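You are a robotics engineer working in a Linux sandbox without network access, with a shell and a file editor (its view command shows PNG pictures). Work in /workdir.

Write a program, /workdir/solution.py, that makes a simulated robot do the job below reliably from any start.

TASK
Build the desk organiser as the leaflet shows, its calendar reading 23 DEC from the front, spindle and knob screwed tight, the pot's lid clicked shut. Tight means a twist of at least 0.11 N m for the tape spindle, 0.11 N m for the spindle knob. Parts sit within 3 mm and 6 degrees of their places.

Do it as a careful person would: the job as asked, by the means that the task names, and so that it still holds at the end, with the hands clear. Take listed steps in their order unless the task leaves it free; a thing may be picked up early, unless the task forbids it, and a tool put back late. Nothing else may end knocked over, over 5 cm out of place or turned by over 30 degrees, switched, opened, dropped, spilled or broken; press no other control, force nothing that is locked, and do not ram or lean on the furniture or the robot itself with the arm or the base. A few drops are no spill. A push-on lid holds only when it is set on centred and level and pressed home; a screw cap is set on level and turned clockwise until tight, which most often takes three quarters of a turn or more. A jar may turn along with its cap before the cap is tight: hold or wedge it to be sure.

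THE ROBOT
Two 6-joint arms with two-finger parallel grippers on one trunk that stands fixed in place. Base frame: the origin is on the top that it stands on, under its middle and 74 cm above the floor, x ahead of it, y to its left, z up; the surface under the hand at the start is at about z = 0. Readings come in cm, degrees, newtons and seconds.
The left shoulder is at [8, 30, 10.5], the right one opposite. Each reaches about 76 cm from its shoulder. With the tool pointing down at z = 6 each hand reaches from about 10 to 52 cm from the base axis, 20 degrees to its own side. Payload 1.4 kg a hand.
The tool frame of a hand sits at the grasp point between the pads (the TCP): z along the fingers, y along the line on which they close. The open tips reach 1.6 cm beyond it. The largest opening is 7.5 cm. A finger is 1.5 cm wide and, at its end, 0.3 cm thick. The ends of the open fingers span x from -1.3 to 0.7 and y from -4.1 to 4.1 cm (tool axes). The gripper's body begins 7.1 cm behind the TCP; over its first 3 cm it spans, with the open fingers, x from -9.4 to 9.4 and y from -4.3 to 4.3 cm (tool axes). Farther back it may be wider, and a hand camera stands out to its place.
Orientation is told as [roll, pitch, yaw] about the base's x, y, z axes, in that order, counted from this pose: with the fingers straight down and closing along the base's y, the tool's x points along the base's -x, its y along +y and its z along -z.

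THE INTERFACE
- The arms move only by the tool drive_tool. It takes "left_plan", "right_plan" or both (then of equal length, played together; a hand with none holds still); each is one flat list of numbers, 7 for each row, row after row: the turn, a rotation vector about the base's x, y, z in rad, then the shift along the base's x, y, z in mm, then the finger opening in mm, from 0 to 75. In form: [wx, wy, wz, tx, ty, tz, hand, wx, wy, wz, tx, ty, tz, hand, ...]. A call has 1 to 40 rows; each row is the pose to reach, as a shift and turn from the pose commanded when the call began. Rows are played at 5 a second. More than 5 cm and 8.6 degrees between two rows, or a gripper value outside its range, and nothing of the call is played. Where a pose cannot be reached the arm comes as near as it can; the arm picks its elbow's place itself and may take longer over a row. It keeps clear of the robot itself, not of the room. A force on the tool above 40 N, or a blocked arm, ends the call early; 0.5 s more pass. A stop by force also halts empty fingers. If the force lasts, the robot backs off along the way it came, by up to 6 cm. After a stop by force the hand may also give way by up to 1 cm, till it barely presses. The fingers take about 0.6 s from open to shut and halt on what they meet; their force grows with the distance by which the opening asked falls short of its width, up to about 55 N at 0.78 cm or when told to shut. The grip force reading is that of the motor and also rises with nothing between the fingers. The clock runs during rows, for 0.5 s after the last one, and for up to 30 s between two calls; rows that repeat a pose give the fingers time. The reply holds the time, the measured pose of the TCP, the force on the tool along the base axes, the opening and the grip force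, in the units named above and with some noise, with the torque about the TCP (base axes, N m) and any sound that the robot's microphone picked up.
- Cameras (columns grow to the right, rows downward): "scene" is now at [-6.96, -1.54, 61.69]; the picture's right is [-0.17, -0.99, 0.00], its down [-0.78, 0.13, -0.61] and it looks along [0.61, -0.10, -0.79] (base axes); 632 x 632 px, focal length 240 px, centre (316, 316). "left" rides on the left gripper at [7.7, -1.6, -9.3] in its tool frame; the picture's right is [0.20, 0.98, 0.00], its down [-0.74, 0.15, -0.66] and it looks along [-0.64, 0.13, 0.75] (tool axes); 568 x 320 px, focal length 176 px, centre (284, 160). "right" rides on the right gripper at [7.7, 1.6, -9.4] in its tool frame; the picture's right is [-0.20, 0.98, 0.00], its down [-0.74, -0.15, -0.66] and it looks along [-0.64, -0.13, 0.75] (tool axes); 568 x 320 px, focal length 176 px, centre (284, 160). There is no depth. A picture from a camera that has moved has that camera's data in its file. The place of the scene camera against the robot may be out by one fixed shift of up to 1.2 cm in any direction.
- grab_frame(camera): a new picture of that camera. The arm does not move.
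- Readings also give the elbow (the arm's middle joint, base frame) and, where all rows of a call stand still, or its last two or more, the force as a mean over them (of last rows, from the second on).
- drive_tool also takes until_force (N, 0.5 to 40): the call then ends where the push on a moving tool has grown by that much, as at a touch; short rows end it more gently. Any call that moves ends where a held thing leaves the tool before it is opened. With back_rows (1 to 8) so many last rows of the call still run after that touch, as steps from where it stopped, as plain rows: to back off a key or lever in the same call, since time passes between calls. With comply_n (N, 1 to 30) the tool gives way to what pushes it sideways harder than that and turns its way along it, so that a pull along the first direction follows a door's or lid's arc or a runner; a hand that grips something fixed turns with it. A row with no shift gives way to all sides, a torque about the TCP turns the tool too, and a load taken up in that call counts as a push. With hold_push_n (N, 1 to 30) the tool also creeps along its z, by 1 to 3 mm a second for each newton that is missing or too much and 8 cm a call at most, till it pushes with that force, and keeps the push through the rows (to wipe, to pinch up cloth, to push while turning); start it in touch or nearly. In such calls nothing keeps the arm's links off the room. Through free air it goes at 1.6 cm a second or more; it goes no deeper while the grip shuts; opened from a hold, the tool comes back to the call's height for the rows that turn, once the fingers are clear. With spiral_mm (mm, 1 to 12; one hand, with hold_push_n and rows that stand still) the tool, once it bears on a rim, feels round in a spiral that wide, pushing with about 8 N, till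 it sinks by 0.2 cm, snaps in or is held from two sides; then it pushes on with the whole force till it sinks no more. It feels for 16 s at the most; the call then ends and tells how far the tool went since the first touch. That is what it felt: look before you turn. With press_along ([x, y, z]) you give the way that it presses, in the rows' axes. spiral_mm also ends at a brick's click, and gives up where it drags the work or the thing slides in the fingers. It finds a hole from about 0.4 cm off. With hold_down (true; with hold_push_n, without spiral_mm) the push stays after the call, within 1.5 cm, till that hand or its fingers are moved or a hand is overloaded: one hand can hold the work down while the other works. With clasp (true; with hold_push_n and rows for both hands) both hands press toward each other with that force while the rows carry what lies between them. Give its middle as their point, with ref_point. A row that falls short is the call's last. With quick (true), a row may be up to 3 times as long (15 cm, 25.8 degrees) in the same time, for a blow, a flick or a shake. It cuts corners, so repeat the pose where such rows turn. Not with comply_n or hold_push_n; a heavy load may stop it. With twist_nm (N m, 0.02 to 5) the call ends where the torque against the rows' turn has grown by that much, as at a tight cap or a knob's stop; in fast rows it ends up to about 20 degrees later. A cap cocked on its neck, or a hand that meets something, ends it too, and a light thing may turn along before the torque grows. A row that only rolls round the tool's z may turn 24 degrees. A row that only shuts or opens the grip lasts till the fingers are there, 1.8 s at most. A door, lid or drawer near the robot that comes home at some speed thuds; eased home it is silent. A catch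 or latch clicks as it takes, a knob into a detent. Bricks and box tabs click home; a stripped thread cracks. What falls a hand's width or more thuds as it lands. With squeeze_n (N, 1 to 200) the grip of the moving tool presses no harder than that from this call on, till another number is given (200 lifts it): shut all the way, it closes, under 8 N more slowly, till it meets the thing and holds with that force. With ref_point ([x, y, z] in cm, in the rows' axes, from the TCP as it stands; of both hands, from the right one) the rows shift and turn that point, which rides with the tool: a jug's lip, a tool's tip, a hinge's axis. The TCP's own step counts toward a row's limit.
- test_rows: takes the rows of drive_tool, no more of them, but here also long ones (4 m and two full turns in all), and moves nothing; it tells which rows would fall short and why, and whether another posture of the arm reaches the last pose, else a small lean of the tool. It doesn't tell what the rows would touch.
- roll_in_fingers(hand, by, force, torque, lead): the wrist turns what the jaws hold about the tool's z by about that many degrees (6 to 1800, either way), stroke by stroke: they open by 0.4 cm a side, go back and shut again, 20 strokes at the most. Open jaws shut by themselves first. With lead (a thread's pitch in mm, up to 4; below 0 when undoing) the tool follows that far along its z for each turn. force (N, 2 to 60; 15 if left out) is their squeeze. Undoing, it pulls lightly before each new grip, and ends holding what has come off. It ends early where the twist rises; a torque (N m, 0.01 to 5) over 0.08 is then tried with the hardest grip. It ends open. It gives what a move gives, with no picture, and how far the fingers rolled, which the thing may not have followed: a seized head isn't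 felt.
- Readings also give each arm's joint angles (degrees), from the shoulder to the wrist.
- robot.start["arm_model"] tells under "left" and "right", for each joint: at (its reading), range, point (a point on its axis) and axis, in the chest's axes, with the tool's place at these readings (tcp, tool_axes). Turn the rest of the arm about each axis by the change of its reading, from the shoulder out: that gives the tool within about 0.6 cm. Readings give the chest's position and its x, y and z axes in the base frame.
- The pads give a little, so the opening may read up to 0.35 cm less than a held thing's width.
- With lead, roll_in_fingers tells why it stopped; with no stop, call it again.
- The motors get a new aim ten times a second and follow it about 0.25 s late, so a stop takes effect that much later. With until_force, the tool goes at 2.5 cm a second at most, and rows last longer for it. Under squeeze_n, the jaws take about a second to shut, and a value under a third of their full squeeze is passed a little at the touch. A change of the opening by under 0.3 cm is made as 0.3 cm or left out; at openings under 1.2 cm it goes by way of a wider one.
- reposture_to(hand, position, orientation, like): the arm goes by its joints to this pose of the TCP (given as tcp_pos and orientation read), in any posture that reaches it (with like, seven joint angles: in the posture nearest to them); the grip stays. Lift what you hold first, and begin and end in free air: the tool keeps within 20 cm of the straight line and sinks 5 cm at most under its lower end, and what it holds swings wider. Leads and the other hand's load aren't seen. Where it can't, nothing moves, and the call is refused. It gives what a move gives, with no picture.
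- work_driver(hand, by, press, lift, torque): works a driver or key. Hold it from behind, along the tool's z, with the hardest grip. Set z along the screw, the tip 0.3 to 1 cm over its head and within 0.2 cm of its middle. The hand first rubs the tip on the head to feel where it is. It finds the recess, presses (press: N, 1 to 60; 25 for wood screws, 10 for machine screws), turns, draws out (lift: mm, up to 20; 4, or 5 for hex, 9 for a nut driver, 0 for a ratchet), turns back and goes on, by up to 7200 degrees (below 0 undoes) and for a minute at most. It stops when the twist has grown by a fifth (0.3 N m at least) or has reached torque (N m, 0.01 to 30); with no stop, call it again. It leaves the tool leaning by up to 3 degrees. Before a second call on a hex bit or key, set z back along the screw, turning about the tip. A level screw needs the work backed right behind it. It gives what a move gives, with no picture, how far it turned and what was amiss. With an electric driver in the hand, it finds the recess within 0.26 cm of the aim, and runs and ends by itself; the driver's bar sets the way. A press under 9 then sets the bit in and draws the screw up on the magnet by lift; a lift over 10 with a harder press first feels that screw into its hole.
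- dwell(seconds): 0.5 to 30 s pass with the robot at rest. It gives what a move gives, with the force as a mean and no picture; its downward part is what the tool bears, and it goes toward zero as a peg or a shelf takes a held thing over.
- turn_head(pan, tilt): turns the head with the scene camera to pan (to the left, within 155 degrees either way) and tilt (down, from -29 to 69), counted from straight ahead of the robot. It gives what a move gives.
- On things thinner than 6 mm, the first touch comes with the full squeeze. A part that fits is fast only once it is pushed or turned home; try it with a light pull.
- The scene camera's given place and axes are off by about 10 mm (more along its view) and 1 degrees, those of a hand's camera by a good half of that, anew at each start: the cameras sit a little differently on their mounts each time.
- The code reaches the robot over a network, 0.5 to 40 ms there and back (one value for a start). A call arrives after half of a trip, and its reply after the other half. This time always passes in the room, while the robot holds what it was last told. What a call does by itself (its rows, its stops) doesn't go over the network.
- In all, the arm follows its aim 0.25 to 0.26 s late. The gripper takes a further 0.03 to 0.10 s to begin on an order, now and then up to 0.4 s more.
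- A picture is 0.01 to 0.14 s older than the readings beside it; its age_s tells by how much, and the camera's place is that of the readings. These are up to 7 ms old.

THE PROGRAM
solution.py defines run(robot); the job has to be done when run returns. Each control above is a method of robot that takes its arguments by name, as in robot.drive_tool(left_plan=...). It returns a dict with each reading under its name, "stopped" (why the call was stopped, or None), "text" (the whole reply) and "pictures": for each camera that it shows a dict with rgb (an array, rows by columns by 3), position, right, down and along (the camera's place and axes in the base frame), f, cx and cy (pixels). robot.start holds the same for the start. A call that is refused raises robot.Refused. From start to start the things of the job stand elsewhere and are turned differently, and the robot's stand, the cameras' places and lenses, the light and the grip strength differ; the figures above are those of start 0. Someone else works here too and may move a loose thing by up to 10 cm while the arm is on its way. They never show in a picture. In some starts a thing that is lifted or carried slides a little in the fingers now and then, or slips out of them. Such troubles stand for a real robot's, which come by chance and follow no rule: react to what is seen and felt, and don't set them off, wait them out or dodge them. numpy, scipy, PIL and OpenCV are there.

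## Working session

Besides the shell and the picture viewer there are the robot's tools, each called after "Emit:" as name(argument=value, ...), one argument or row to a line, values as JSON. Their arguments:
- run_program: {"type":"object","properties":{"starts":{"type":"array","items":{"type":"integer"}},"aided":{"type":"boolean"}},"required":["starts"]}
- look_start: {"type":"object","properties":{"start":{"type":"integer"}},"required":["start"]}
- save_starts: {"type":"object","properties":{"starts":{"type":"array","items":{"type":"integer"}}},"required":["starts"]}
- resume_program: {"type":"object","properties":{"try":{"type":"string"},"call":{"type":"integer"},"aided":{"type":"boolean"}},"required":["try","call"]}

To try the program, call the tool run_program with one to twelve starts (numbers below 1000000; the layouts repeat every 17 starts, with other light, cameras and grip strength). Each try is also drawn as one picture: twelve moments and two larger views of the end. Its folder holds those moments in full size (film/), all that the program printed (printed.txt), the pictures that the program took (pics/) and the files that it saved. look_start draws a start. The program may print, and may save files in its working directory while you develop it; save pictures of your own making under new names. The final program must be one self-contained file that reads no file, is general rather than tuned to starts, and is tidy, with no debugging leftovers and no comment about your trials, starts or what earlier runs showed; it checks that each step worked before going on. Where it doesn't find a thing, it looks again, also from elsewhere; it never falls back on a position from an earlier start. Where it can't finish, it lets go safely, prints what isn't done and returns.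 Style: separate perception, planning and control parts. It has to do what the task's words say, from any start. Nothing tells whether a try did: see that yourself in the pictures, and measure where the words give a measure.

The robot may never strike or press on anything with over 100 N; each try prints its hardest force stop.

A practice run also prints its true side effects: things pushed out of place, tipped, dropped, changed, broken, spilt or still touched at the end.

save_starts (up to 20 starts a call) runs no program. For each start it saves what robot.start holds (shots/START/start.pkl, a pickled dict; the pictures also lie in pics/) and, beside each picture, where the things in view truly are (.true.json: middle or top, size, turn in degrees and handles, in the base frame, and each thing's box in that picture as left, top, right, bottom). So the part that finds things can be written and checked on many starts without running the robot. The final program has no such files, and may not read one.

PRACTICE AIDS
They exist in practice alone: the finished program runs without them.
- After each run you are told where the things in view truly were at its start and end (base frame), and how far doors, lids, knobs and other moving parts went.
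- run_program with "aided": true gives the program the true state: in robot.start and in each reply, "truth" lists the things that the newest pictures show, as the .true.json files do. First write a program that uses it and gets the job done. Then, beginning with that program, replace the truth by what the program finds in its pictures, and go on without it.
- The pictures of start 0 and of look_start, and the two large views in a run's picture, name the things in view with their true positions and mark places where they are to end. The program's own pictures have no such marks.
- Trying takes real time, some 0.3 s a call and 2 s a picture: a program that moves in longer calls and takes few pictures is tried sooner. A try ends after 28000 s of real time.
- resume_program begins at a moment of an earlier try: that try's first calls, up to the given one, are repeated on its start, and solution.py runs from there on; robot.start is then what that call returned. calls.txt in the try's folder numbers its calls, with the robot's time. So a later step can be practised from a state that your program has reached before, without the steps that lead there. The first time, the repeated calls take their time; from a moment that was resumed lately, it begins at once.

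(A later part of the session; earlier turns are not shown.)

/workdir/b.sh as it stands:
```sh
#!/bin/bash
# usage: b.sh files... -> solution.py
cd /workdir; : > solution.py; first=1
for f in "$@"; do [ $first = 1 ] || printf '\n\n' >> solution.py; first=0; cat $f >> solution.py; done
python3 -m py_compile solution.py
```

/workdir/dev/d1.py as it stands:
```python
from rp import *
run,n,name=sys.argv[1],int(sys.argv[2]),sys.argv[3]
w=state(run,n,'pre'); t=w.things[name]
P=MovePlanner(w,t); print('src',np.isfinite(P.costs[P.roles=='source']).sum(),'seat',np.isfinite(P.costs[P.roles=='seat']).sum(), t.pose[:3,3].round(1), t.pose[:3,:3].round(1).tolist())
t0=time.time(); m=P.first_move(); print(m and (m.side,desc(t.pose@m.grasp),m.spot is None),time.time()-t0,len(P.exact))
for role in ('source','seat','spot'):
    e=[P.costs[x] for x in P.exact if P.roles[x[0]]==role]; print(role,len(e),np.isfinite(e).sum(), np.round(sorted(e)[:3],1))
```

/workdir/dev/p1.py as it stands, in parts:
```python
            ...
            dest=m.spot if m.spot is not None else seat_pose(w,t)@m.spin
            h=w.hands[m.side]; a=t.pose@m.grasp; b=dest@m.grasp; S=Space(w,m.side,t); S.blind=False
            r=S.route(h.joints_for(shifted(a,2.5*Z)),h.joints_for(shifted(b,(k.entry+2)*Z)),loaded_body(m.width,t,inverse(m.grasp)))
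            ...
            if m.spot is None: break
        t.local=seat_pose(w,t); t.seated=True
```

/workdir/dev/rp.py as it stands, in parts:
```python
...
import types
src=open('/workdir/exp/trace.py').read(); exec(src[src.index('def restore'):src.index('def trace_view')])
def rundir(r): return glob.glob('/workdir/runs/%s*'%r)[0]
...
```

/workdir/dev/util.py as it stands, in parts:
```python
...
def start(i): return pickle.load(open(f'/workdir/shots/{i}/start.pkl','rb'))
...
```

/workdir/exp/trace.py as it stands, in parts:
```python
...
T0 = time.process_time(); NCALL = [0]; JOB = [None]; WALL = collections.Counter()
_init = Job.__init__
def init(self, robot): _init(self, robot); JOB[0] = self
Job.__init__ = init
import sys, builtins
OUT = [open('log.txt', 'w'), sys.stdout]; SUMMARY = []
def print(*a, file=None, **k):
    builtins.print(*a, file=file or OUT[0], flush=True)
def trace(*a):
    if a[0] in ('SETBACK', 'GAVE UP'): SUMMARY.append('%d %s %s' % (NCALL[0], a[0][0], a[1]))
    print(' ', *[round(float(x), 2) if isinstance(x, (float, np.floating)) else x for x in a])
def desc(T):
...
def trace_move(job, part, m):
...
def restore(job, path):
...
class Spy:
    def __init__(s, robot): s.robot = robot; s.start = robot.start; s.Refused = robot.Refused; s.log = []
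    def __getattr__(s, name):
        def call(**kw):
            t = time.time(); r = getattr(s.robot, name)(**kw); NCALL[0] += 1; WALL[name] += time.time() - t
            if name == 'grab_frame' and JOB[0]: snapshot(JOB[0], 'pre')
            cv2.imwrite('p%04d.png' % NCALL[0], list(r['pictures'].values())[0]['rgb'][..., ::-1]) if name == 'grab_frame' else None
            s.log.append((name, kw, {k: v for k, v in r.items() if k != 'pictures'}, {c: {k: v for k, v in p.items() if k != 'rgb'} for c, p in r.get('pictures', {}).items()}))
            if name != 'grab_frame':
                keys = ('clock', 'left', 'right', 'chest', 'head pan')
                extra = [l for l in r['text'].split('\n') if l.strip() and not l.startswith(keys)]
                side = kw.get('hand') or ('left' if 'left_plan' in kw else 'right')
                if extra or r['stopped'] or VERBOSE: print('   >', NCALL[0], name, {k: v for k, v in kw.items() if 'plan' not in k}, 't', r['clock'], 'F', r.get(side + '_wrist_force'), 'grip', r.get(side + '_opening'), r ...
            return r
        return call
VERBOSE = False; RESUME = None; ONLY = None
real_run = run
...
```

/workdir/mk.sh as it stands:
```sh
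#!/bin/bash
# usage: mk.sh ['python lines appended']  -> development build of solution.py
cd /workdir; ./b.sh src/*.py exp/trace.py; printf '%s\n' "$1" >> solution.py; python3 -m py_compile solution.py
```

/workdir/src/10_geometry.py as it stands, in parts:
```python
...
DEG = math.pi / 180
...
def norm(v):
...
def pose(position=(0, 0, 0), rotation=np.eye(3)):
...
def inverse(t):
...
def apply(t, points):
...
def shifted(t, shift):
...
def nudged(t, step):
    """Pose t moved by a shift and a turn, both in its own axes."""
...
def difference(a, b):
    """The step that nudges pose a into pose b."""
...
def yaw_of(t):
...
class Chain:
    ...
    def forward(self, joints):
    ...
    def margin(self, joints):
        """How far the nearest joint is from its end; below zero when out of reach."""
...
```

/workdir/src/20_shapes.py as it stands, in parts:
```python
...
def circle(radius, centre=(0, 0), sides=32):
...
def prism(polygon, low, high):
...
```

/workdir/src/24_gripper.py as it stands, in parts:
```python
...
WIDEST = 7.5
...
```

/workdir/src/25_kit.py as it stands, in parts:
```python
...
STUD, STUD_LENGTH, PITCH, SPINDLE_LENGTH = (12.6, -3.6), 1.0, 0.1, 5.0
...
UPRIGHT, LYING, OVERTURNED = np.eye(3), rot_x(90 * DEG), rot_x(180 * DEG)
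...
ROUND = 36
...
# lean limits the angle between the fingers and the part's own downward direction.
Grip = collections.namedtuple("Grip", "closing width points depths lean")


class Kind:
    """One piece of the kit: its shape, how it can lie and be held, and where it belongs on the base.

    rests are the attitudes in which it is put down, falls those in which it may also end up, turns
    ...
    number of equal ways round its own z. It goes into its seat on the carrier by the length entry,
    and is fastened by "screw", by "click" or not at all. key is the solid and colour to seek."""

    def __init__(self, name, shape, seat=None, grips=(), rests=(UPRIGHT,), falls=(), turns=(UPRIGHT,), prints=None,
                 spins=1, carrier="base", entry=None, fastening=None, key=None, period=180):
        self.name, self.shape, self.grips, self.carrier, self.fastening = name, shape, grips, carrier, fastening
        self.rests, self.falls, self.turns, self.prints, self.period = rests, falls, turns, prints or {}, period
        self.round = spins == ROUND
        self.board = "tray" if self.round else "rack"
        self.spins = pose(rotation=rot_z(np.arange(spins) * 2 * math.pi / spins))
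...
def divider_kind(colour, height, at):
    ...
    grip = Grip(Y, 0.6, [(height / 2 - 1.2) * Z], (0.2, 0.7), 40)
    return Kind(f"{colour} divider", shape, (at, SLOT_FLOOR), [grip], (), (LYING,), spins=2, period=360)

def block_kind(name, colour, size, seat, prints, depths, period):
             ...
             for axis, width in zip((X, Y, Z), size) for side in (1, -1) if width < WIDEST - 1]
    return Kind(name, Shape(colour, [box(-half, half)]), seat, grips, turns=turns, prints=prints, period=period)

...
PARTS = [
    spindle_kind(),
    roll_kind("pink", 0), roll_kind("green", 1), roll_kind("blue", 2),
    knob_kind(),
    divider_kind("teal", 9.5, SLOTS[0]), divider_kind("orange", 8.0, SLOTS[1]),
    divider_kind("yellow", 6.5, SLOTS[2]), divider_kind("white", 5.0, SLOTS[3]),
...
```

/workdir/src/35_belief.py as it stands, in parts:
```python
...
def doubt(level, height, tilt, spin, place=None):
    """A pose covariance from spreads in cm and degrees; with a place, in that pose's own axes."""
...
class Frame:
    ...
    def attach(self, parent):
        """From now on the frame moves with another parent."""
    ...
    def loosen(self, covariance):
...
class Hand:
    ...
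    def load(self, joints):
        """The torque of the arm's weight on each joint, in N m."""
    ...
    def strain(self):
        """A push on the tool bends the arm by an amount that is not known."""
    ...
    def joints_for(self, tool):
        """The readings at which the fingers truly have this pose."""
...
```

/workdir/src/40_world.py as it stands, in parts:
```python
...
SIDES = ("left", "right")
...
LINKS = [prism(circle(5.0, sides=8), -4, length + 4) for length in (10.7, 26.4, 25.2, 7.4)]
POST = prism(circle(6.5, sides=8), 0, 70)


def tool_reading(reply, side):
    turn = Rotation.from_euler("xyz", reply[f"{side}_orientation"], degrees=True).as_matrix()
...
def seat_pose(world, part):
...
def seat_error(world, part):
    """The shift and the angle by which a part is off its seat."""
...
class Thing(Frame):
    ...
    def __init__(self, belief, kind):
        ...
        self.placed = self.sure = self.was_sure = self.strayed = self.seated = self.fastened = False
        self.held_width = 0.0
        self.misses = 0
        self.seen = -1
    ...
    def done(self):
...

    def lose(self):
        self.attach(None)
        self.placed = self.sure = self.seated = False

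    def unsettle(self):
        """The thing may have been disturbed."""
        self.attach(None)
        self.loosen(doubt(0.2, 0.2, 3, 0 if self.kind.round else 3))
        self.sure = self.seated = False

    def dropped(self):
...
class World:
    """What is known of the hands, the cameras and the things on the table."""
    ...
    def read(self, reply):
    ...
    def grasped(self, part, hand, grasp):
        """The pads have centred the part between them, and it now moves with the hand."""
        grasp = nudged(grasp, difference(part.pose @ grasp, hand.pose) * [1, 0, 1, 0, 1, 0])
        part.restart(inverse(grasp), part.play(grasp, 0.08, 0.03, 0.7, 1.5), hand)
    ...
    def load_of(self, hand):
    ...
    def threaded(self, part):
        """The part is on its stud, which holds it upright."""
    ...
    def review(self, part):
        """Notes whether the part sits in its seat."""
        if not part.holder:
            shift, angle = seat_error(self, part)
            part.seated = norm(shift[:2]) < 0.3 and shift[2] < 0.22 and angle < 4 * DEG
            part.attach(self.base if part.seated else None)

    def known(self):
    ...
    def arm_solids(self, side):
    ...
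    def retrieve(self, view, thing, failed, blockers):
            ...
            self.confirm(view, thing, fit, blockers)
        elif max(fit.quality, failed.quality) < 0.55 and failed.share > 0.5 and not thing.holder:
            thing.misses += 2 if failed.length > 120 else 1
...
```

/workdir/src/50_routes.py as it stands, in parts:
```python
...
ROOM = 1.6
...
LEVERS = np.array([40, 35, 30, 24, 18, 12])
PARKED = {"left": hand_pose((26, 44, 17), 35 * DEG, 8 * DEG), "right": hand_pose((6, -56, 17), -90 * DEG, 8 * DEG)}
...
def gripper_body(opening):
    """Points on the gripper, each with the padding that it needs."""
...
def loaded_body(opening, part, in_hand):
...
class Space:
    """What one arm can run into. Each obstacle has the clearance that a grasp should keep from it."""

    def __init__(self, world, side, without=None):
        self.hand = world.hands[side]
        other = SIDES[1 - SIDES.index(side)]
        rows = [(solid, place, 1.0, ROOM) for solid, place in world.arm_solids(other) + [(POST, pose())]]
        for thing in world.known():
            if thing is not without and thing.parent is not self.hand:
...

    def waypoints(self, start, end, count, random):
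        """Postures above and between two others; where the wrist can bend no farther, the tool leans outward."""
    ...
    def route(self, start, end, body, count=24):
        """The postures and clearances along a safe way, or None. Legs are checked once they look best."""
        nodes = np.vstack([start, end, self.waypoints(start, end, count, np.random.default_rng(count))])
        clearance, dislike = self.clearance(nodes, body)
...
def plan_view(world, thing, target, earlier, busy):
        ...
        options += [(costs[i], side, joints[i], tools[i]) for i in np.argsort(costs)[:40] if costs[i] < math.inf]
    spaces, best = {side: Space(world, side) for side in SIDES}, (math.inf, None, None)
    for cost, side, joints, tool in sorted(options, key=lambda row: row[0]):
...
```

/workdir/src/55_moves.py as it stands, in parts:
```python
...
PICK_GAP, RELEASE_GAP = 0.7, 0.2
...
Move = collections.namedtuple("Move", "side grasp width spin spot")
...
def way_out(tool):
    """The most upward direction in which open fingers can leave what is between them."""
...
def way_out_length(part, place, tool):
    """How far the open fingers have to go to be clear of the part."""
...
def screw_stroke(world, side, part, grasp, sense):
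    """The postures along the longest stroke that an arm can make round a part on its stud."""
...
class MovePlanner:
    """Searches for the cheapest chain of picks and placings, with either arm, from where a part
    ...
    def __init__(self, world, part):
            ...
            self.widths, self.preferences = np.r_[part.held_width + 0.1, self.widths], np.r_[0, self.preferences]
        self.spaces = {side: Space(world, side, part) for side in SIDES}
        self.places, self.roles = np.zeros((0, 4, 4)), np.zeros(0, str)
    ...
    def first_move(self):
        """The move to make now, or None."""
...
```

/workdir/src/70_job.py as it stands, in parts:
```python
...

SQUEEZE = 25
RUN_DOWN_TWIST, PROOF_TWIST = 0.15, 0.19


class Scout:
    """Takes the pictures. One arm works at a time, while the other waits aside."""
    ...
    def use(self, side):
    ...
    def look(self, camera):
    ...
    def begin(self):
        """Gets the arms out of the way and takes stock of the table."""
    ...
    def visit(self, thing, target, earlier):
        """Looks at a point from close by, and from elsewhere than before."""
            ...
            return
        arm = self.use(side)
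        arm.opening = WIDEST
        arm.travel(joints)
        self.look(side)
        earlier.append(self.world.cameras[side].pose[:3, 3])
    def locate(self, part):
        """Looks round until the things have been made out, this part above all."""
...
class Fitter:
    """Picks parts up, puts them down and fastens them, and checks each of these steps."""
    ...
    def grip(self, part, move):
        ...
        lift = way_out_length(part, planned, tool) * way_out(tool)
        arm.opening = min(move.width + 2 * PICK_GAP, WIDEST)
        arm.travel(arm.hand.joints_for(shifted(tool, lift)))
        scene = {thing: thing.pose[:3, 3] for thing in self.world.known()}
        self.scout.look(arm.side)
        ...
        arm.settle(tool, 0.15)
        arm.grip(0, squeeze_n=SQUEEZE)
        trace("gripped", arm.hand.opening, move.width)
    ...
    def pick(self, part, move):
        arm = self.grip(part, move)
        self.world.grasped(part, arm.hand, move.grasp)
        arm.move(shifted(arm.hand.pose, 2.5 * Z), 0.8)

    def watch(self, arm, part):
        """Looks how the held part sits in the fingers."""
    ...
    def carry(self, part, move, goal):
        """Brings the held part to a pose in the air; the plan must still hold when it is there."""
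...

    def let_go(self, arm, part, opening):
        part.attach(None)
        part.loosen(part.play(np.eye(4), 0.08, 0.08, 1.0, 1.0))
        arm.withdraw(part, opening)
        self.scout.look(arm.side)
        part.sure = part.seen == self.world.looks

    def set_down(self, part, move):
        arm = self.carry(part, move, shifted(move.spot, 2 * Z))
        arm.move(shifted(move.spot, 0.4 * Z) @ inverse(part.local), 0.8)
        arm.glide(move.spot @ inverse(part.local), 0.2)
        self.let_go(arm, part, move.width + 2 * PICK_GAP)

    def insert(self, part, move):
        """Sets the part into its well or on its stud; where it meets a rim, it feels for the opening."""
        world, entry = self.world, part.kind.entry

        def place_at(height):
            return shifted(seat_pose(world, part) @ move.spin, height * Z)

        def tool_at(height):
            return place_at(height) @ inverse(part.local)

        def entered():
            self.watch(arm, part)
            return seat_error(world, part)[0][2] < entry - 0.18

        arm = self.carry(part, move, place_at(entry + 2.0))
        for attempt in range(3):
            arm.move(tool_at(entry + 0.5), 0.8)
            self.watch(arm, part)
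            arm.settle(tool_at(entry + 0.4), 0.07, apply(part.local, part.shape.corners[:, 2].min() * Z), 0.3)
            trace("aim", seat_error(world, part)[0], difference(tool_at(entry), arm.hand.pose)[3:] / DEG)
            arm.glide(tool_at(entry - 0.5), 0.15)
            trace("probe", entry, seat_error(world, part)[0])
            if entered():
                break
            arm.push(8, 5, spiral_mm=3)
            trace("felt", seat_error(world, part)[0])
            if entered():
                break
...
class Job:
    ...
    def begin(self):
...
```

```bash
cd /workdir && export OMP_NUM_THREADS=1 && python3 - <<'P'
p='src/50_routes.py'; s=open(p).read()
s=s.replace('''    """What one arm can run into. Each obstacle has the clearance that a grasp should keep from it."""

    def __init__(self, world, side, without=None):
        self.hand = world.hands[side]
        other = SIDES[1 - SIDES.index(side)]
        rows = [(solid, place, 1.0, ROOM) for solid, place in world.arm_solids(other) + [(POST, pose())]]
''','''    """What one arm can run into; alone takes it that the other arm has made way.
    Each obstacle has the clearance that a grasp should keep from it."""

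    def __init__(self, world, side, without=None, alone=False):
        self.hand = world.hands[side]
        other_arm = [] if alone else world.arm_solids(SIDES[1 - SIDES.index(side)])
        rows = [(solid, place, 1.0, ROOM) for solid, place in other_arm + [(POST, pose())]]
''')
s=s.replace("spaces, best = {side: Space(world, side) for side in SIDES}","spaces, best = {side: Space(world, side, alone=True) for side in SIDES}")
open(p,'w').write(s)
p='src/55_moves.py'; s=open(p).read()
s=s.replace("Space(world, side, part) for side in SIDES}","Space(world, side, part, alone=True) for side in SIDES}")
open(p,'w').write(s)
P
cd dev;  python3 d1.py 011_start16 331 "orange cube"; python3 d1.py 011_start16 348 pot; python3 d2.py 011_start16 331 "orange cube" | tail -5; cd ..; grep -n "def survey" -A3 dev/p1.py | head -5; ls runs | grep 005 | tr '\n' ' '
```

```text
src 102 seat 99 [29.7 18.5  3.3] [[1.0, 0.0, 0.0], [-0.0, 1.0, -0.0], [-0.0, 0.0, 1.0]]
('left', '[29.7 18.5  4.1] lean  0 yaw  -1', False) 2.5852370262145996 111
source 31 22 [0.1 0.1 0.9]
seat 49 8 [1.2 1.4 1.4]
spot 31 16 [0.1 0.1 0.1]
src 651 seat 802 [ 28.9 -39.2   2.3] [[1.0, 0.0, 0.0], [-0.0, 1.0, -0.0], [-0.0, 0.0, 1.0]]
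('right', '[ 28.9 -39.2   3.1] lean  0 yaw -60', True) 0.5314257144927979 92
source 21 21 [0.1 0.2 0.2]
seat 71 44 [0.5 0.5 0.5]
spot 0 0 []
0.73 teal cube 0.2 right [ 28.  -17.4   4.8] lean 15 yaw  79 0.8 33.1 [29.0, -4.0, 118.0, 54.0, -14.0, -48.0]
0.47 teal cube 0.2 right [ 28.  -17.2   4.9] lean  7 yaw  79 0.6 28.9 [33.0, 0.0, 113.0, 59.0, -8.0, -44.0]
0.35 base 0.2 right [ 28.  -17.2   4.2] lean 15 yaw  79 0.4 33.2 [29.0, -4.0, 118.0, 54.0, -14.0, -47.0]
0.23 teal cube 0.2 right [ 28.1 -17.1   4.2] lean  7 yaw  79 0.2 28.9 [33.0, 1.0, 113.0, 59.0, -7.0, -44.0]
0.22 teal cube 0.2 right [ 28.1 -17.    4.9] lean  0 yaw  79 0.5 24.4 [36.0, 6.0, 109.0, 63.0, -2.0, -41.0]
2:def survey(i):
3-    f=f'/tmp/w{i}.pkl'
4-    st=start(i); w=World(st); log=pickle.load(open(f'../runs/005_start{i}/log.pkl','rb'))
5-    for e in log:
005_start1 005_start13 005_start16 005_start3 005_start4 005_start5 005_start7 005_start9 
```

```bash
cd /workdir/dev && export OMP_NUM_THREADS=1 && sed -i 's/S=Space(w,m.side,t); S.blind=False/S=Space(w,m.side,t,True); S.blind=False/' p1.py && (python3 p1.py 1 3 5 13 > /tmp/pa.txt & python3 p1.py 4 7 9 16 > /tmp/pb.txt; wait); cat /tmp/pa.txt /tmp/pb.txt | grep -E "^[0-9]+ |NO PLAN|spot|None|Error|rror" | cut -c1-150
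```

```text
1  []
4 pot:1.1[ 30.9 -40.    2.9] ['leaflet', 'pot']Traceback (most recent call last):
  File "/workdir/dev/p1.py", line 23, in <module>
    t0=time.time(); P=MovePlanner(w,t); m=P.first_move(); t1=time.time()
                      ~~~~~~~~~~~^^^^^
  File "<string>", line 1577, in __init__
  File "<string>", line 1369, in __init__
  File "<string>", line 1106, in known
  File "<string>", line 969, in known
AttributeError: 'NoneType' object has no attribute 'known'
Traceback (most recent call last):
  File "/workdir/dev/p1.py", line 23, in <module>
    t0=time.time(); P=MovePlanner(w,t); m=P.first_move(); t1=time.time()
                      ~~~~~~~~~~~^^^^^
  File "<string>", line 1577, in __init__
  File "<string>", line 1369, in __init__
  File "<string>", line 1106, in known
  File "<string>", line 969, in known
AttributeError: 'NoneType' object has no attribute 'known'
```

```bash
cd /workdir && python3 - <<'P'
import pickle
L=pickle.load(open('runs/011_start16/log.pkl','rb'))
for n,(name,kw,r,_) in enumerate(L):
    if 'heard' in r['text'] or (361<=n+1<=369 and name!='grab_frame'):
        print(n+1,{k:v for k,v in kw.items() if 'plan' not in k},[k for k in r if not k.startswith(('left','right'))] if 'heard' in r['text'] else '',r.get('heard'),r['right_tcp_pos'],r['right_wrist_force'])
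for s in (2,5,7):
  for n,(name,kw,r,_) in enumerate(pickle.load(open(f'runs/011_start{s}/log.pkl','rb'))):
    if 'heard' in r['text']: print(s,n+1,[l for l in r['text'].split('\n') if 'heard' in l],{k:v for k,v in kw.items() if 'plan' not in k})
P
```

```text
361 {}  None [30.84, -38.98, 6.69] [-0.1, -1.1, 1.4]
363 {'squeeze_n': 200}  None [30.82, -38.92, 6.52] [0.9, -2.3, 0.2]
364 {'hold_push_n': 20, 'press_along': [0, 0, -1]} ['stopped', 'text', 'clock', 'chest position', 'chest axes', 'head pan, tilt', 'heard'] snap [30.82, -39.01, 5.84] [1.4, -0.4, 19.3]
365 {}  None [30.82, -39.2, 6.07] [-1.7, -0.3, 1.8]
367 {}  None [31.02, -38.56, 7.59] [-1.9, 1.3, -0.2]
369 {}  None [31.05, -38.93, 8.42] [-1.4, 0.8, -1.0]
2 1287 ['heard: snap'] {'hold_push_n': 20, 'press_along': [0, 0, -1]}
5 404 ['heard: snap'] {'hold_push_n': 20, 'press_along': [0, 0, -1]}
7 914 ['heard: snap'] {'hold_push_n': 20, 'press_along': [0, 0, -1]}
```

```bash
cd /workdir && cat > src/60_arm.py <<'P'
# ---------------------------------------------------------------------------
# Control: moving one arm
# ---------------------------------------------------------------------------


class Setback(Exception):
    """A step did not go as planned."""


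class Arm:
    """Brings a hand's true pose where it is wanted. Friction makes each joint trail its command."""

    TRAIL = np.array([0.15, 0.24, 0.2, 0.16, 0.22, 0.22]) * DEG

    def __init__(self, robot, world, side):
        self.robot, self.world, self.side = robot, world, side
        self.hand = world.hands[side]
        self.chain = self.hand.chain
        self.command, self.opening = self.hand.joints, self.hand.opening
        self.snapped = False

    def drive(self, rows, **options):
        """Plays rows of joint commands in one call. Tells whether nothing stopped the arm."""
        origin, tools = self.chain.forward(self.command), self.chain.forward(np.array(rows))
        turns = Rotation.from_matrix(tools[:, :3, :3] @ origin[:3, :3].T).as_rotvec()
        plan = np.c_[turns, 10 * (tools[:, :3, 3] - origin[:3, 3]), np.full(len(tools), 10 * min(self.opening, WIDEST))]
        reply = self.robot.drive_tool(**{f"{self.side}_plan": plan.ravel().tolist()}, **options)
        self.world.read(reply)
        self.command = self.hand.joints if reply["stopped"] else rows[-1]
        self.snapped |= any(sound in str(reply.get("heard")) for sound in ("snap", "click"))
        part = self.world.load_of(self.hand)
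        if part and self.opening == 0 and self.hand.opening < part.held_width - 0.35:
            part.dropped()
            raise Setback(f"the {part.name} slipped out")
        return not reply["stopped"]

    def play(self, path, speeds, pace=7 * DEG, pause=False, **options):
        """Follows some postures, at speeds in cm a row and turning by pace a row at most;
        with pause the fingers move first."""
        tools = self.chain.forward(path)
        steps = np.diff(path, axis=0)
        lengths = np.maximum(np.linalg.norm(np.diff(tools[:, :3, 3], axis=0), axis=1),
                             0.6 * np.linalg.norm(steps * LEVERS, axis=1))
        turns = Rotation.from_matrix(tools[1:, :3, :3] @ tools[:-1, :3, :3].swapaxes(1, 2)).magnitude()
        gone = lengths.cumsum() - lengths / 2
        speeds = np.minimum(speeds, 0.3 + 0.6 * np.minimum(gone, lengths.sum() - gone))
        times = np.r_[0, (np.maximum(lengths / speeds, turns / pace) + 1e-6).cumsum()]
        ticks = np.linspace(0, times[-1], math.ceil(times[-1]) + 1)
        postures = np.transpose([np.interp(ticks, times, column) for column in path.T])
        rows, lead, last = [self.command] * pause, self.lead(), self.hand.joints
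        for joints in postures[1:]:
            moving = abs(joints - last) > 0.04 * DEG
            lead, last = np.where(moving, self.TRAIL * np.sign(joints - last), lead), np.where(moving, joints, last)
            rows.append(joints + lead)
        rows.append(rows[-1])
        return all(self.drive(chunk, **options) for chunk in np.array_split(rows, math.ceil(len(rows) / 40)))

    def lead(self):
        """The share of the command's lead over the readings that friction accounts for."""
        return np.clip(self.command - self.hand.joints, -1.2 * self.TRAIL, 1.2 * self.TRAIL)

    def relax(self):
        """In free air the command cannot be far from the readings."""
        self.command = self.hand.joints + self.lead()

    def ease(self):
        """Takes the push off whatever the tool bears on."""
        for _ in range(2):
            if (abs(self.command - self.hand.joints) > 2 * self.TRAIL).any():
                self.drive(np.linspace(self.command, self.hand.joints, 4)[1:])

    def glide(self, goal, speed=1.5, leeway=0.5 * DEG, **options):
        """Moves the tool along a straight line, as far as the joints' ranges let it."""
        step = difference(self.hand.pose, goal)
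        shares = np.linspace(0, 1, 3 + int(2 * norm(step[:3]) + 20 * norm(step[3:])))
        path = self.hand.joints_for(np.array([nudged(self.hand.pose, share * step) for share in shares]))
        if self.chain.margin(path[1:]).min() < -leeway:
            raise Setback("a place is out of reach")
        path = np.clip(path, self.chain.LOW, self.chain.HIGH)
        path[0] = self.hand.joints
        return self.play(path, speed, **options)

    def move(self, goal, speed=1.5):
        """A straight move through free air."""
        if not self.glide(goal, speed):
            raise Setback("the arm was stopped")
        self.relax()

    def settle(self, goal, tolerance, point=(0, 0, 0), height_weight=1.0):
        """Corrects the tool's pose until a point in its axes is in place."""
        for _ in range(3):
            miss = apply(goal, point) - apply(self.hand.pose, point)
            trace("settle", miss, difference(self.hand.pose, goal)[3:] / DEG)
            if norm(miss * [1, 1, height_weight]) < tolerance and norm(difference(self.hand.pose, goal)[3:]) < tolerance / 7:
                break
            self.move(goal)

    def travel(self, joints, opening=None):
        """Goes to a posture, round everything that is known; empty fingers take a new opening."""
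        space, load = Space(self.world, self.side), self.world.load_of(self.hand)
        if opening is not None:
            rise = space.rise_to_open(opening)
            if rise:
                self.glide(shifted(self.hand.pose, rise * Z), 1.0, math.pi)
            self.opening = opening
        width = max(self.hand.opening, self.opening)
        route = space.route(self.hand.joints, joints, loaded_body(width, load, load.local) if load else gripper_body(width))
        if route is None:
            raise Setback("there is no free way")
        if not self.play(route[0], np.clip(route[1][1:], 0.8, 3.0 if load else 3.5)):
            raise Setback("the arm was stopped")
        self.relax()

    def park(self):
        self.travel(self.hand.joints_for(PARKED[self.side]), None if self.world.load_of(self.hand) else WIDEST)

    def withdraw(self, part, opening):
        """Opens the fingers and takes them up and away from a part."""
        self.ease()
        tool, self.opening = self.hand.pose, min(opening, WIDEST)
        goal = shifted(tool, way_out_length(part, part.pose, tool) * way_out(tool))
        if not any(self.glide(goal, 1.0, math.pi, pause=True) for _ in range(2)):
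            raise Setback("the arm was stopped")
        self.relax()

    def grip(self, squeeze):
        self.opening = 0
        self.drive([self.command], squeeze_n=squeeze)

    def rub(self, goal, sweep, drift):
        """Swings the tool to and fro about a pose, while it drifts to one side and the other."""
        swings = np.sin(np.arange(1, 41) * math.pi / 4)
        drifts = np.interp(np.arange(1, 41), (0, 6, 14, 36, 40), (0, 0, 1, -1, 0))
        self.drive(self.hand.joints_for(shifted(goal, swings[:, None] * sweep + drifts[:, None] * drift)))

    def press(self, goal, depth, newtons):
        """Aims below a pose, which makes the soft arm bear down, up to a force."""
        self.drive(self.hand.joints_for(shifted(goal, -np.linspace(0.3, depth, 14)[:, None] * Z)), until_force=newtons)
        self.ease()
P
python3 - <<'P'
p='/workdir/src/50_routes.py'; s=open(p).read()
s=s.replace('''    def waypoints(self''','''    def rise_to_open(self, opening):
        """How far the hand has to rise before its fingers can safely take another opening."""
        change = abs(opening - self.hand.opening)
        if change < 0.3:
            return 0.0
        body = np.vstack([gripper_body(width) for width in np.linspace(self.hand.opening, opening, 2 + int(change))])
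        gaps = self.gaps(self.hand.joints_for(shifted(self.hand.pose, np.arange(7)[:, None] * Z)), body)
        return float(np.minimum(gaps.min(1), 0.5).argmax())

    def waypoints(self''')
s=s.replace('''        nodes = np.vstack([start, end, self.waypoints''','''        if self.gaps(end[None], body).min() < -0.2:
            return None
        nodes = np.vstack([start, end, self.waypoints''')
open(p,'w').write(s)

p='/workdir/src/25_kit.py'; s=open(p).read()
s=s.replace('''Grip = collections.namedtuple("Grip", "closing width points depths lean")
''','''Grip = collections.namedtuple("Grip", "closing width points depths lean")
GENTLE, FIRM = 25, 45
''')
s=s.replace('''and is fastened by "screw", by "click" or not at all. key is the solid and colour to seek."""''','''and is fastened by "screw", by "click" or not at all. key is the solid and colour to seek, period
    the turn after which it looks the same, and squeeze the force with which it is held."""''')
s=s.replace("key=None, period=180):","key=None, period=180, squeeze=GENTLE):")
s=s.replace('''        self.round = spins == ROUND
''','''        self.round, self.squeeze = spins == ROUND, squeeze
''')
s=s.replace("(LYING,), spins=2, period=360)","(LYING,), spins=2, period=360, squeeze=FIRM)")
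s=s.replace("turns=turns, prints=prints, period=period)","turns=turns, prints=prints, period=period, squeeze=FIRM)")
open(p,'w').write(s)

p='/workdir/src/40_world.py'; s=open(p).read()
s=s.replace('''    def lose(self):
        self.attach(None)
        self.placed = self.sure = self.seated = False

    def unsettle(self):
        """The thing may have been disturbed."""
        self.attach(None)
        self.loosen(doubt(0.2, 0.2, 3, 0 if self.kind.round else 3))
        self.sure = self.seated = False
''','''    def detach(self):
        self.attach(None)
        self.sure = self.seated = False

    def lose(self):
        self.detach()
        self.placed = False

    def unsettle(self):
        """The thing may have been disturbed."""
        self.detach()
        self.loosen(doubt(0.2, 0.2, 3, 0 if self.kind.round else 3))
''')
s=s.replace('''        self.held_width = 0.0
''','''        self.held_width, self.origin = 0.0, None
''')
s=s.replace('''        grasp = nudged(grasp, difference(part.pose @ grasp''','''        part.origin = part.pose
        grasp = nudged(grasp, difference(part.pose @ grasp''')
s=s.replace('''        """Notes whether the part sits in its seat."""
        if not part.holder:
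            shift, angle = seat_error(self, part)
            part.seated = norm(shift[:2]) < 0.3 and shift[2] < 0.22 and angle < 4 * DEG
            part.attach(self.base if part.seated else None)
''','''        """Notes whether the part sits in its seat; one that is yet to be fastened sits higher."""
        if not part.holder:
            shift, angle = seat_error(self, part)
            part.fastened &= shift[2] < SEAT_PLAY
            height = part.kind.entry - ENTERED if part.kind.fastening else SEAT_PLAY
            part.seated = norm(shift[:2]) < SEAT_PLAY and shift[2] < height and angle < 4 * DEG
            part.attach(self.base if part.seated else None)
''')
s=s.replace('''POST = prism(circle(6.5, sides=8), 0, 70)
''','''POST = prism(circle(6.5, sides=8), 0, 70)
# A part is in its seat when it is this near to it, and has found the opening when it is this far in.
SEAT_PLAY, ENTERED = 0.25, 0.2
''')
s=s.replace("and failed.share > 0.5 and not thing.holder:","and failed.share > 0.5 and not (thing.holder or thing.fastened):")
open(p,'w').write(s)

p='/workdir/src/70_job.py'; s=open(p).read()
s=s.replace('''SQUEEZE = 25
RUN_DOWN_TWIST, PROOF_TWIST = 0.15, 0.19
''','''SCREW_SQUEEZE, RUN_DOWN_TWIST, PROOF_TWIST = 32, 0.15, 0.19
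''')
s=s.replace('''        arm = self.use(side)
        arm.opening = WIDEST
        arm.travel(joints)
''','''        self.use(side).travel(joints, WIDEST)
''')
s=s.replace('''        arm.opening = min(move.width + 2 * PICK_GAP, WIDEST)
        arm.travel(arm.hand.joints_for(shifted(tool, lift)))
''','''        arm.travel(arm.hand.joints_for(shifted(tool, lift)), min(move.width + 2 * PICK_GAP, WIDEST))
''')
s=s.replace("arm.grip(0, squeeze_n=SQUEEZE)","arm.grip(part.kind.squeeze)")
s=s.replace('''        self.world.grasped(part, arm.hand, move.grasp)
''','''        self.world.grasped(part, arm.hand, move.grasp)
        arm.snapped = False
''')
a=s.index("    def let_go(");
s=s[:a]+'''    def let_go(self, arm, part, opening):
        arm.ease()
        part.detach()
        part.loosen(part.play(np.eye(4), 0.08, 0.08, 1.0, 1.0))
        arm.withdraw(part, opening)
        self.scout.look(arm.side)
        part.sure = part.seen == self.world.looks
        shift, angle = seat_error(self.world, part)
        trace("released", part.sure, shift, angle / DEG)

    def set_down(self, part, move):
        arm = self.carry(part, move, shifted(move.spot, 2 * Z))
        arm.move(shifted(move.spot, 0.4 * Z) @ inverse(part.local), 0.8)
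        arm.glide(shifted(move.spot, -0.1 * Z) @ inverse(part.local), 0.2)
        self.let_go(arm, part, move.width + 2 * PICK_GAP)

    def put_back(self, part):
        """Returns a held part to where it was taken; failing that, lowers it where it is."""
        side = next(side for side in SIDES if self.world.hands[side] is part.holder)
        try:
            self.set_down(part, Move(side, inverse(part.local), part.held_width, None, part.origin))
        except Setback:
            if part.holder:
                arm, height = self.scout.arms[side], apply(part.pose, part.shape.corners)[:, 2].min()
                arm.glide(shifted(arm.hand.pose, -height * Z), 0.5, math.pi, until_force=12)
                self.let_go(arm, part, part.held_width + 2 * PICK_GAP)

    def insert(self, part, move):
        """Sets the part into its well or on its stud; where it meets a rim, it rubs it into the opening."""
        world, entry = self.world, part.kind.entry

        def place_at(height):
            return shifted(seat_pose(world, part) @ move.spin, height * Z)

        def tool_at(height):
            return place_at(height) @ inverse(part.local)

        def below(height):
            arm.hand.strain()
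            self.watch(arm, part)
            return seat_error(world, part)[0][2] < height

        def rub(height, sweep, drift):
            arm.rub(tool_at(height), sweep * world.base.pose[:3, 1], drift * world.base.pose[:3, 0])
            trace("rubbed", seat_error(world, part)[0])

        arm = self.carry(part, move, place_at(entry + 2.0))
        for _ in range(3):
            arm.move(tool_at(entry + 0.5), 0.8)
            self.watch(arm, part)
            arm.settle(tool_at(entry + 0.4), 0.07, apply(part.local, part.shape.corners[:, 2].min() * Z), 0.3)
            trace("aim", seat_error(world, part)[0], difference(tool_at(entry), arm.hand.pose)[3:] / DEG)
            arm.glide(tool_at(entry - 0.55), 0.15)
            trace("probe", entry, seat_error(world, part)[0])
            if below(entry - ENTERED):
                break
            rub(entry - 0.5, 0.4, 0.2)
            if below(entry - ENTERED):
                break
        else:
            arm.move(tool_at(entry + 2.0), 0.8)
            raise Setback(f"the {part.name} did not go in")
        if not part.kind.fastening and seat_error(world, part)[0][2] > 0.12:
            arm.glide(tool_at(-0.1), 0.4)
            trace("down", seat_error(world, part)[0])
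            if seat_error(world, part)[0][2] > 0.2:
                rub(-0.2, 0.2, 0.15)
        return arm

    def stroke(self, arm, part, grasp, proof):
        """Turns the gripped part clockwise; tells whether the twist rose, and how far it went."""
        before, path = arm.hand.pose, screw_stroke(self.world, arm.side, part, grasp, -1)
        if proof:
            free = arm.play(path[:13], 3.0, 4 * DEG, twist_nm=PROOF_TWIST)
        else:
            free = arm.play(path, 3.0, 8 * DEG, twist_nm=RUN_DOWN_TWIST)
        angle = -yaw_of(arm.hand.pose @ inverse(before)) % (2 * math.pi)
        angle = angle if angle < 300 * DEG else 0.0
        part.local = shifted(part.local, -PITCH * angle / (2 * math.pi) * Z)
        part.loosen(doubt(0.01, 0.04, 0.1, 0))
        self.world.base.loosen(doubt(0.1, 0, 0, 0.6))
        trace("turned", angle / DEG, free, arm.hand.joints[5] / DEG)
        return not free

    def screw(self, arm, part, move):
        """Runs the gripped part down its stud, stroke by stroke, and proves it with a harder twist."""
        world, opening = self.world, move.width + 2 * PICK_GAP
        arm.ease()
        grasp, proof = inverse(part.pose) @ arm.hand.pose, False
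        world.threaded(part)
        for _ in range(16):
            stiff = self.stroke(arm, part, grasp, proof)
            if proof and stiff:
                part.fastened = True
                break
            grasp, proof, arm.opening = move.grasp, stiff, opening
            back = screw_stroke(world, arm.side, part, grasp, 1)
            arm.play(back[:14] if proof else back, 4.0, 24 * DEG, pause=True, quick=True)
            arm.relax()
            self.scout.look(arm.side)
            trace("stroke", part.seen == world.looks, seat_error(world, part)[0], world.base.pose[:3, 3], yaw_of(world.base.pose) / DEG)
            arm.grip(SCREW_SQUEEZE)
            if abs(arm.hand.opening - move.width) > 0.4:
                part.unsettle()
                break
        arm.withdraw(part, opening)
        self.scout.look(arm.side)
        shift, angle = seat_error(self.world, part)
        trace("screwed", part.seen == world.looks, shift, angle / DEG)

    def click(self, arm, part, move):
        """Presses the gripped lid down until it is heard to snap home."""
        arm.grip(FIRM)
        for depth in (2.5, 4.0):
            if not arm.snapped:
                arm.press(arm.hand.pose, depth, 32)
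        part.fastened = arm.snapped
        self.let_go(arm, part, move.width + 2 * PICK_GAP)

    def advance(self, part):
        """Takes the part one step nearer to being in its seat and fast."""
        world, fasten = self.world, self.screw if part.kind.fastening == "screw" else self.click
        self.scout.locate(part)
        world.review(part)
        if part.done:
            return
        move = MovePlanner(world, part).first_move()
        if move is None:
            raise Setback(f"there is no way to take the {part.name} to its place")
        trace_move(self, part, move)
        if part.seated:
            return fasten(self.grip(part, move), part, move)
        if not part.holder:
            self.pick(part, move)
        if move.spot is not None:
            self.set_down(part, move)
        elif part.kind.fastening:
            fasten(self.insert(part, move), part, move)
        else:
            self.let_go(self.insert(part, move), part, move.width + 2 * RELEASE_GAP)


# ---------------------------------------------------------------------------
# The job
# ---------------------------------------------------------------------------

ROUNDS_A_PART = 12


class Job:
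    def __init__(self, robot):
        self.world = World(robot.start)
        self.arms = {side: Arm(robot, self.world, side) for side in SIDES}
        self.scout = Scout(robot, self.world, self.arms)
        self.fitter = Fitter(self.world, self.scout)
        self.parts = [self.world.things[kind.name] for kind in PARTS]
        self.rounds = collections.Counter()

    def next_part(self):
        """The part in hand, else the first one in the leaflet's order that is not done."""
        return min((part for part in self.parts if not part.done), key=lambda part: not part.holder, default=None)

    def install(self, part):
        """Works on one part until it has been seen to sit in its place."""
        trouble = None
        while self.rounds[part] < ROUNDS_A_PART:
            self.rounds[part] += 1
            try:
                self.fitter.advance(part)
            except Setback as setback:
                trouble = setback
                trace("SETBACK", setback)
            else:
                if part.done:
                    self.world.review(part)
            if part.done:
                return
        raise Setback(f"the {part.name} could not be fitted" + (f": {trouble}" if trouble else ""))

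    def inspect(self):
        """Looks over the organiser once more, and checks each part's seat."""
        earlier = []
        for x in (-10, 0, 10):
            self.scout.visit(self.world.base, apply(self.world.base.pose, (x, 0, 4)), earlier)
        for part in self.parts:
            if part.known:
                self.world.review(part)
                trace("final", part.name, part.seen > self.world.looks - 3, seat_error(self.world, part)[0], seat_error(self.world, part)[1] / DEG)

    def assemble(self):
        while self.next_part():
            self.install(self.next_part())
            if not self.next_part():
                self.inspect()

    def finish(self):
        """Empties the hands and takes them away."""
        for part in self.parts:
            if part.holder:
                self.fitter.put_back(part)
        self.scout.use(None)


def run(robot):
    job = Job(robot)
    for stage in ((job.scout.begin, job.assemble), (job.finish,)):
        try:
            for step in stage:
                step()
        except (Setback, robot.Refused) as trouble:
            print(f"Stopped: {trouble}.")
    undone = [part.name for part in job.parts if not part.done]
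    print(f"Not done: {', '.join(undone)}." if undone else "The organiser is built.")
'''
open(p,'w').write(s)

p='/workdir/exp/trace.py'; s=open(p).read()
a=s.index("VERBOSE = False; RESUME")
s=s[:a]+'''VERBOSE = False; RESUME = None; ONLY = None; CLOCK = 1700; MAXSET = 8; HOOK = None
real_run = run
def run(robot):
    spy = Spy(robot)
    try:
        if RESUME:
            NCALL[0] = int(RESUME[-8:-4]); print('FIRST', NCALL[0]); spy.start = pickle.load(open(os.path.dirname(RESUME) + '/start.pkl', 'rb'))
            Scout.begin = lambda self: restore(JOB[0], RESUME)
        pickle.dump(spy.start, open('start.pkl', 'wb'))
        if HOOK: job = Job(spy); job.scout.begin(); return HOOK(job)
        real_run(spy)
    except DevStop: SUMMARY.append('DEVSTOP')
    finally:
        pickle.dump(spy.log, open('log.pkl', 'wb')); print('calls', NCALL[0], 'cpu', time.process_time() - T0, {k: round(v) for k, v in WALL.items()}, file=OUT[0])
        builtins.print('calls %d t %d rubs %d; ' % (NCALL[0], spy.clock, RUBS[0]) + '; '.join(SUMMARY)[-500:])
'''
s=s.replace("def init(self, robot): _init(self, robot); JOB[0] = self","""def init(self, robot):
    _init(self, robot); JOB[0] = self
    if ONLY: self.parts = [p for p in self.parts if any(o in p.name for o in ONLY)]
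class DevStop(BaseException): pass
RUBS = [0]""")
s=s.replace("""    builtins.print(*a, file=file or OUT[0], flush=True)
""","""    builtins.print(*a, file=file or OUT[0], flush=True)
    if str(a[0]).startswith(('Stopped', 'Not done', 'The org')): SUMMARY.append(str(a[0])[:110])
""")
s=s.replace("""    if a[0] in ('SETBACK', 'GAVE UP'): SUMMARY.append('%d %s %s' % (NCALL[0], a[0][0], a[1]))
""","""    RUBS[0] += a[0] == 'rubbed'
    if a[0] == 'SETBACK':
        SUMMARY.append('%d %s' % (NCALL[0], a[1]))
        if len(SUMMARY) > MAXSET: raise DevStop
""")
s=s.replace("s.log = []","s.log = []; s.clock = 0")
s=s.replace("""            if name != 'grab_frame':
                keys = ('clock', 'left', 'right', 'chest', 'head pan')""","""            if name != 'grab_frame':
                s.clock = r['clock']
                if s.clock > CLOCK: raise DevStop
                keys = ('clock', 'left', 'right', 'chest', 'head pan', 'stops so far')""")
open(p,'w').write(s)
P
sed -i 's/t.local=seat_pose(w,t); t.seated=True/t.local=seat_pose(w,t); w.review(t); t.fastened=True/' dev/p1.py
./mk.sh '' && cd dev && export OMP_NUM_THREADS=1 && (python3 p1.py 1 3 5 13 > /tmp/pa.txt & python3 p1.py 4 7 9 16 > /tmp/pb.txt; wait); cat /tmp/pa.txt /tmp/pb.txt | grep -E "^[0-9]+ |NO PLAN|spot|None|Error|rror" | cut -c1-130
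```

```text
1  []
  teal cube      right [44.2  7.3  2.3] lean 45 yaw  69 -> [ 15.5 -47.3   2.4] lean 45 yaw-150 spot cost 19.8 n91 2.6s route (91, 
  orange cube    left  [32.3 18.2  4.2] lean  0 yaw -90 -> [19.   4.   2.6] lean  0 yaw-120 spot cost 13.1 n105 2.1s route (40, 2.
3  ['leaflet']
  teal cube      left  [47.1 19.7  2.6] lean  0 yaw  34 -> [25.   7.   2.6] lean  0 yaw-135 spot cost 26.6 n389 6.9s route (56, 1.
  teal cube      right [24.6  6.6  2.4] lean 45 yaw  45 -> [ 24.5 -56.3   3.2] lean 45 yaw-150 spot cost 20.3 n118 3.3s route (98,
  orange cube    left  [31.5 18.6  4.2] lean  0 yaw -90 -> [22.   7.   2.6] lean  0 yaw-120 spot cost 13.4 n127 2.3s route (31, 2.
   teal cup NO PLAN 0 0.1s
5  ['spindle', 'pink roll', 'lid']
   green roll NO PLAN 1143 4.0s
  orange cube    left  [31.1 17.6  4.2] lean  0 yaw -89 -> [22.   4.   2.6] lean  0 yaw-105 spot cost 13.3 n123 2.4s route (30, 2.
13 teal cube:illegible yellow cup:MISSING []
  orange cube    left  [30.5 19.8  4.2] lean  0 yaw   1 -> [ 13.  -11.    2.6] lean  0 yaw  15 spot cost 13.2 n125 2.3s route (49,
4 pot:1.1[ 30.9 -40.    2.9] ['leaflet', 'pot']
  teal cube      left  [45.8 12.2  2.6] lean  0 yaw-108 -> [37.  19.   4.2] lean  0 yaw  -0 spot cost 25.9 n519 13.1s route (38, 1
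  teal cube      left  [37.  19.6  4. ] lean 45 yaw  90 -> [42.6 -4.6  2.4] lean 45 yaw -45 spot cost 19.6 n47 2.0s route (59, 1.5
  orange cube    left  [30.2 18.2  4.2] lean  0 yaw -87 -> [25.   4.   2.6] lean  0 yaw  45 spot cost 13.0 n108 2.1s route (45, 2.
   pot NO PLAN 77 0.4s
7 orange cup:15.6[ 15.3 -37.9   4.4] ['lid']
  orange cube    left  [24.4 19.5  4.2] lean  0 yaw   0 -> [13.   7.   2.6] lean  0 yaw -30 spot cost 13.7 n154 2.7s route (34, 1.
9  ['pot']
  orange cube    left  [30.6 18.4  4.2] lean  1 yaw -90 -> [22.   7.   2.6] lean  0 yaw-120 spot cost 13.7 n143 2.5s route (23, 2.
   pot NO PLAN 689 3.5s
16  []
  orange cube    left  [30.2 19.   4.2] lean  0 yaw   1 -> [28.   7.   2.6] lean  0 yaw-135 spot cost 13.9 n146 2.5s route (46, 2.
```

```bash
cd /workdir && ./mk.sh 'ONLY=["divider","cube","bar","pot","lid","cup"]; CLOCK=1100'
```

```text
(no output)
```

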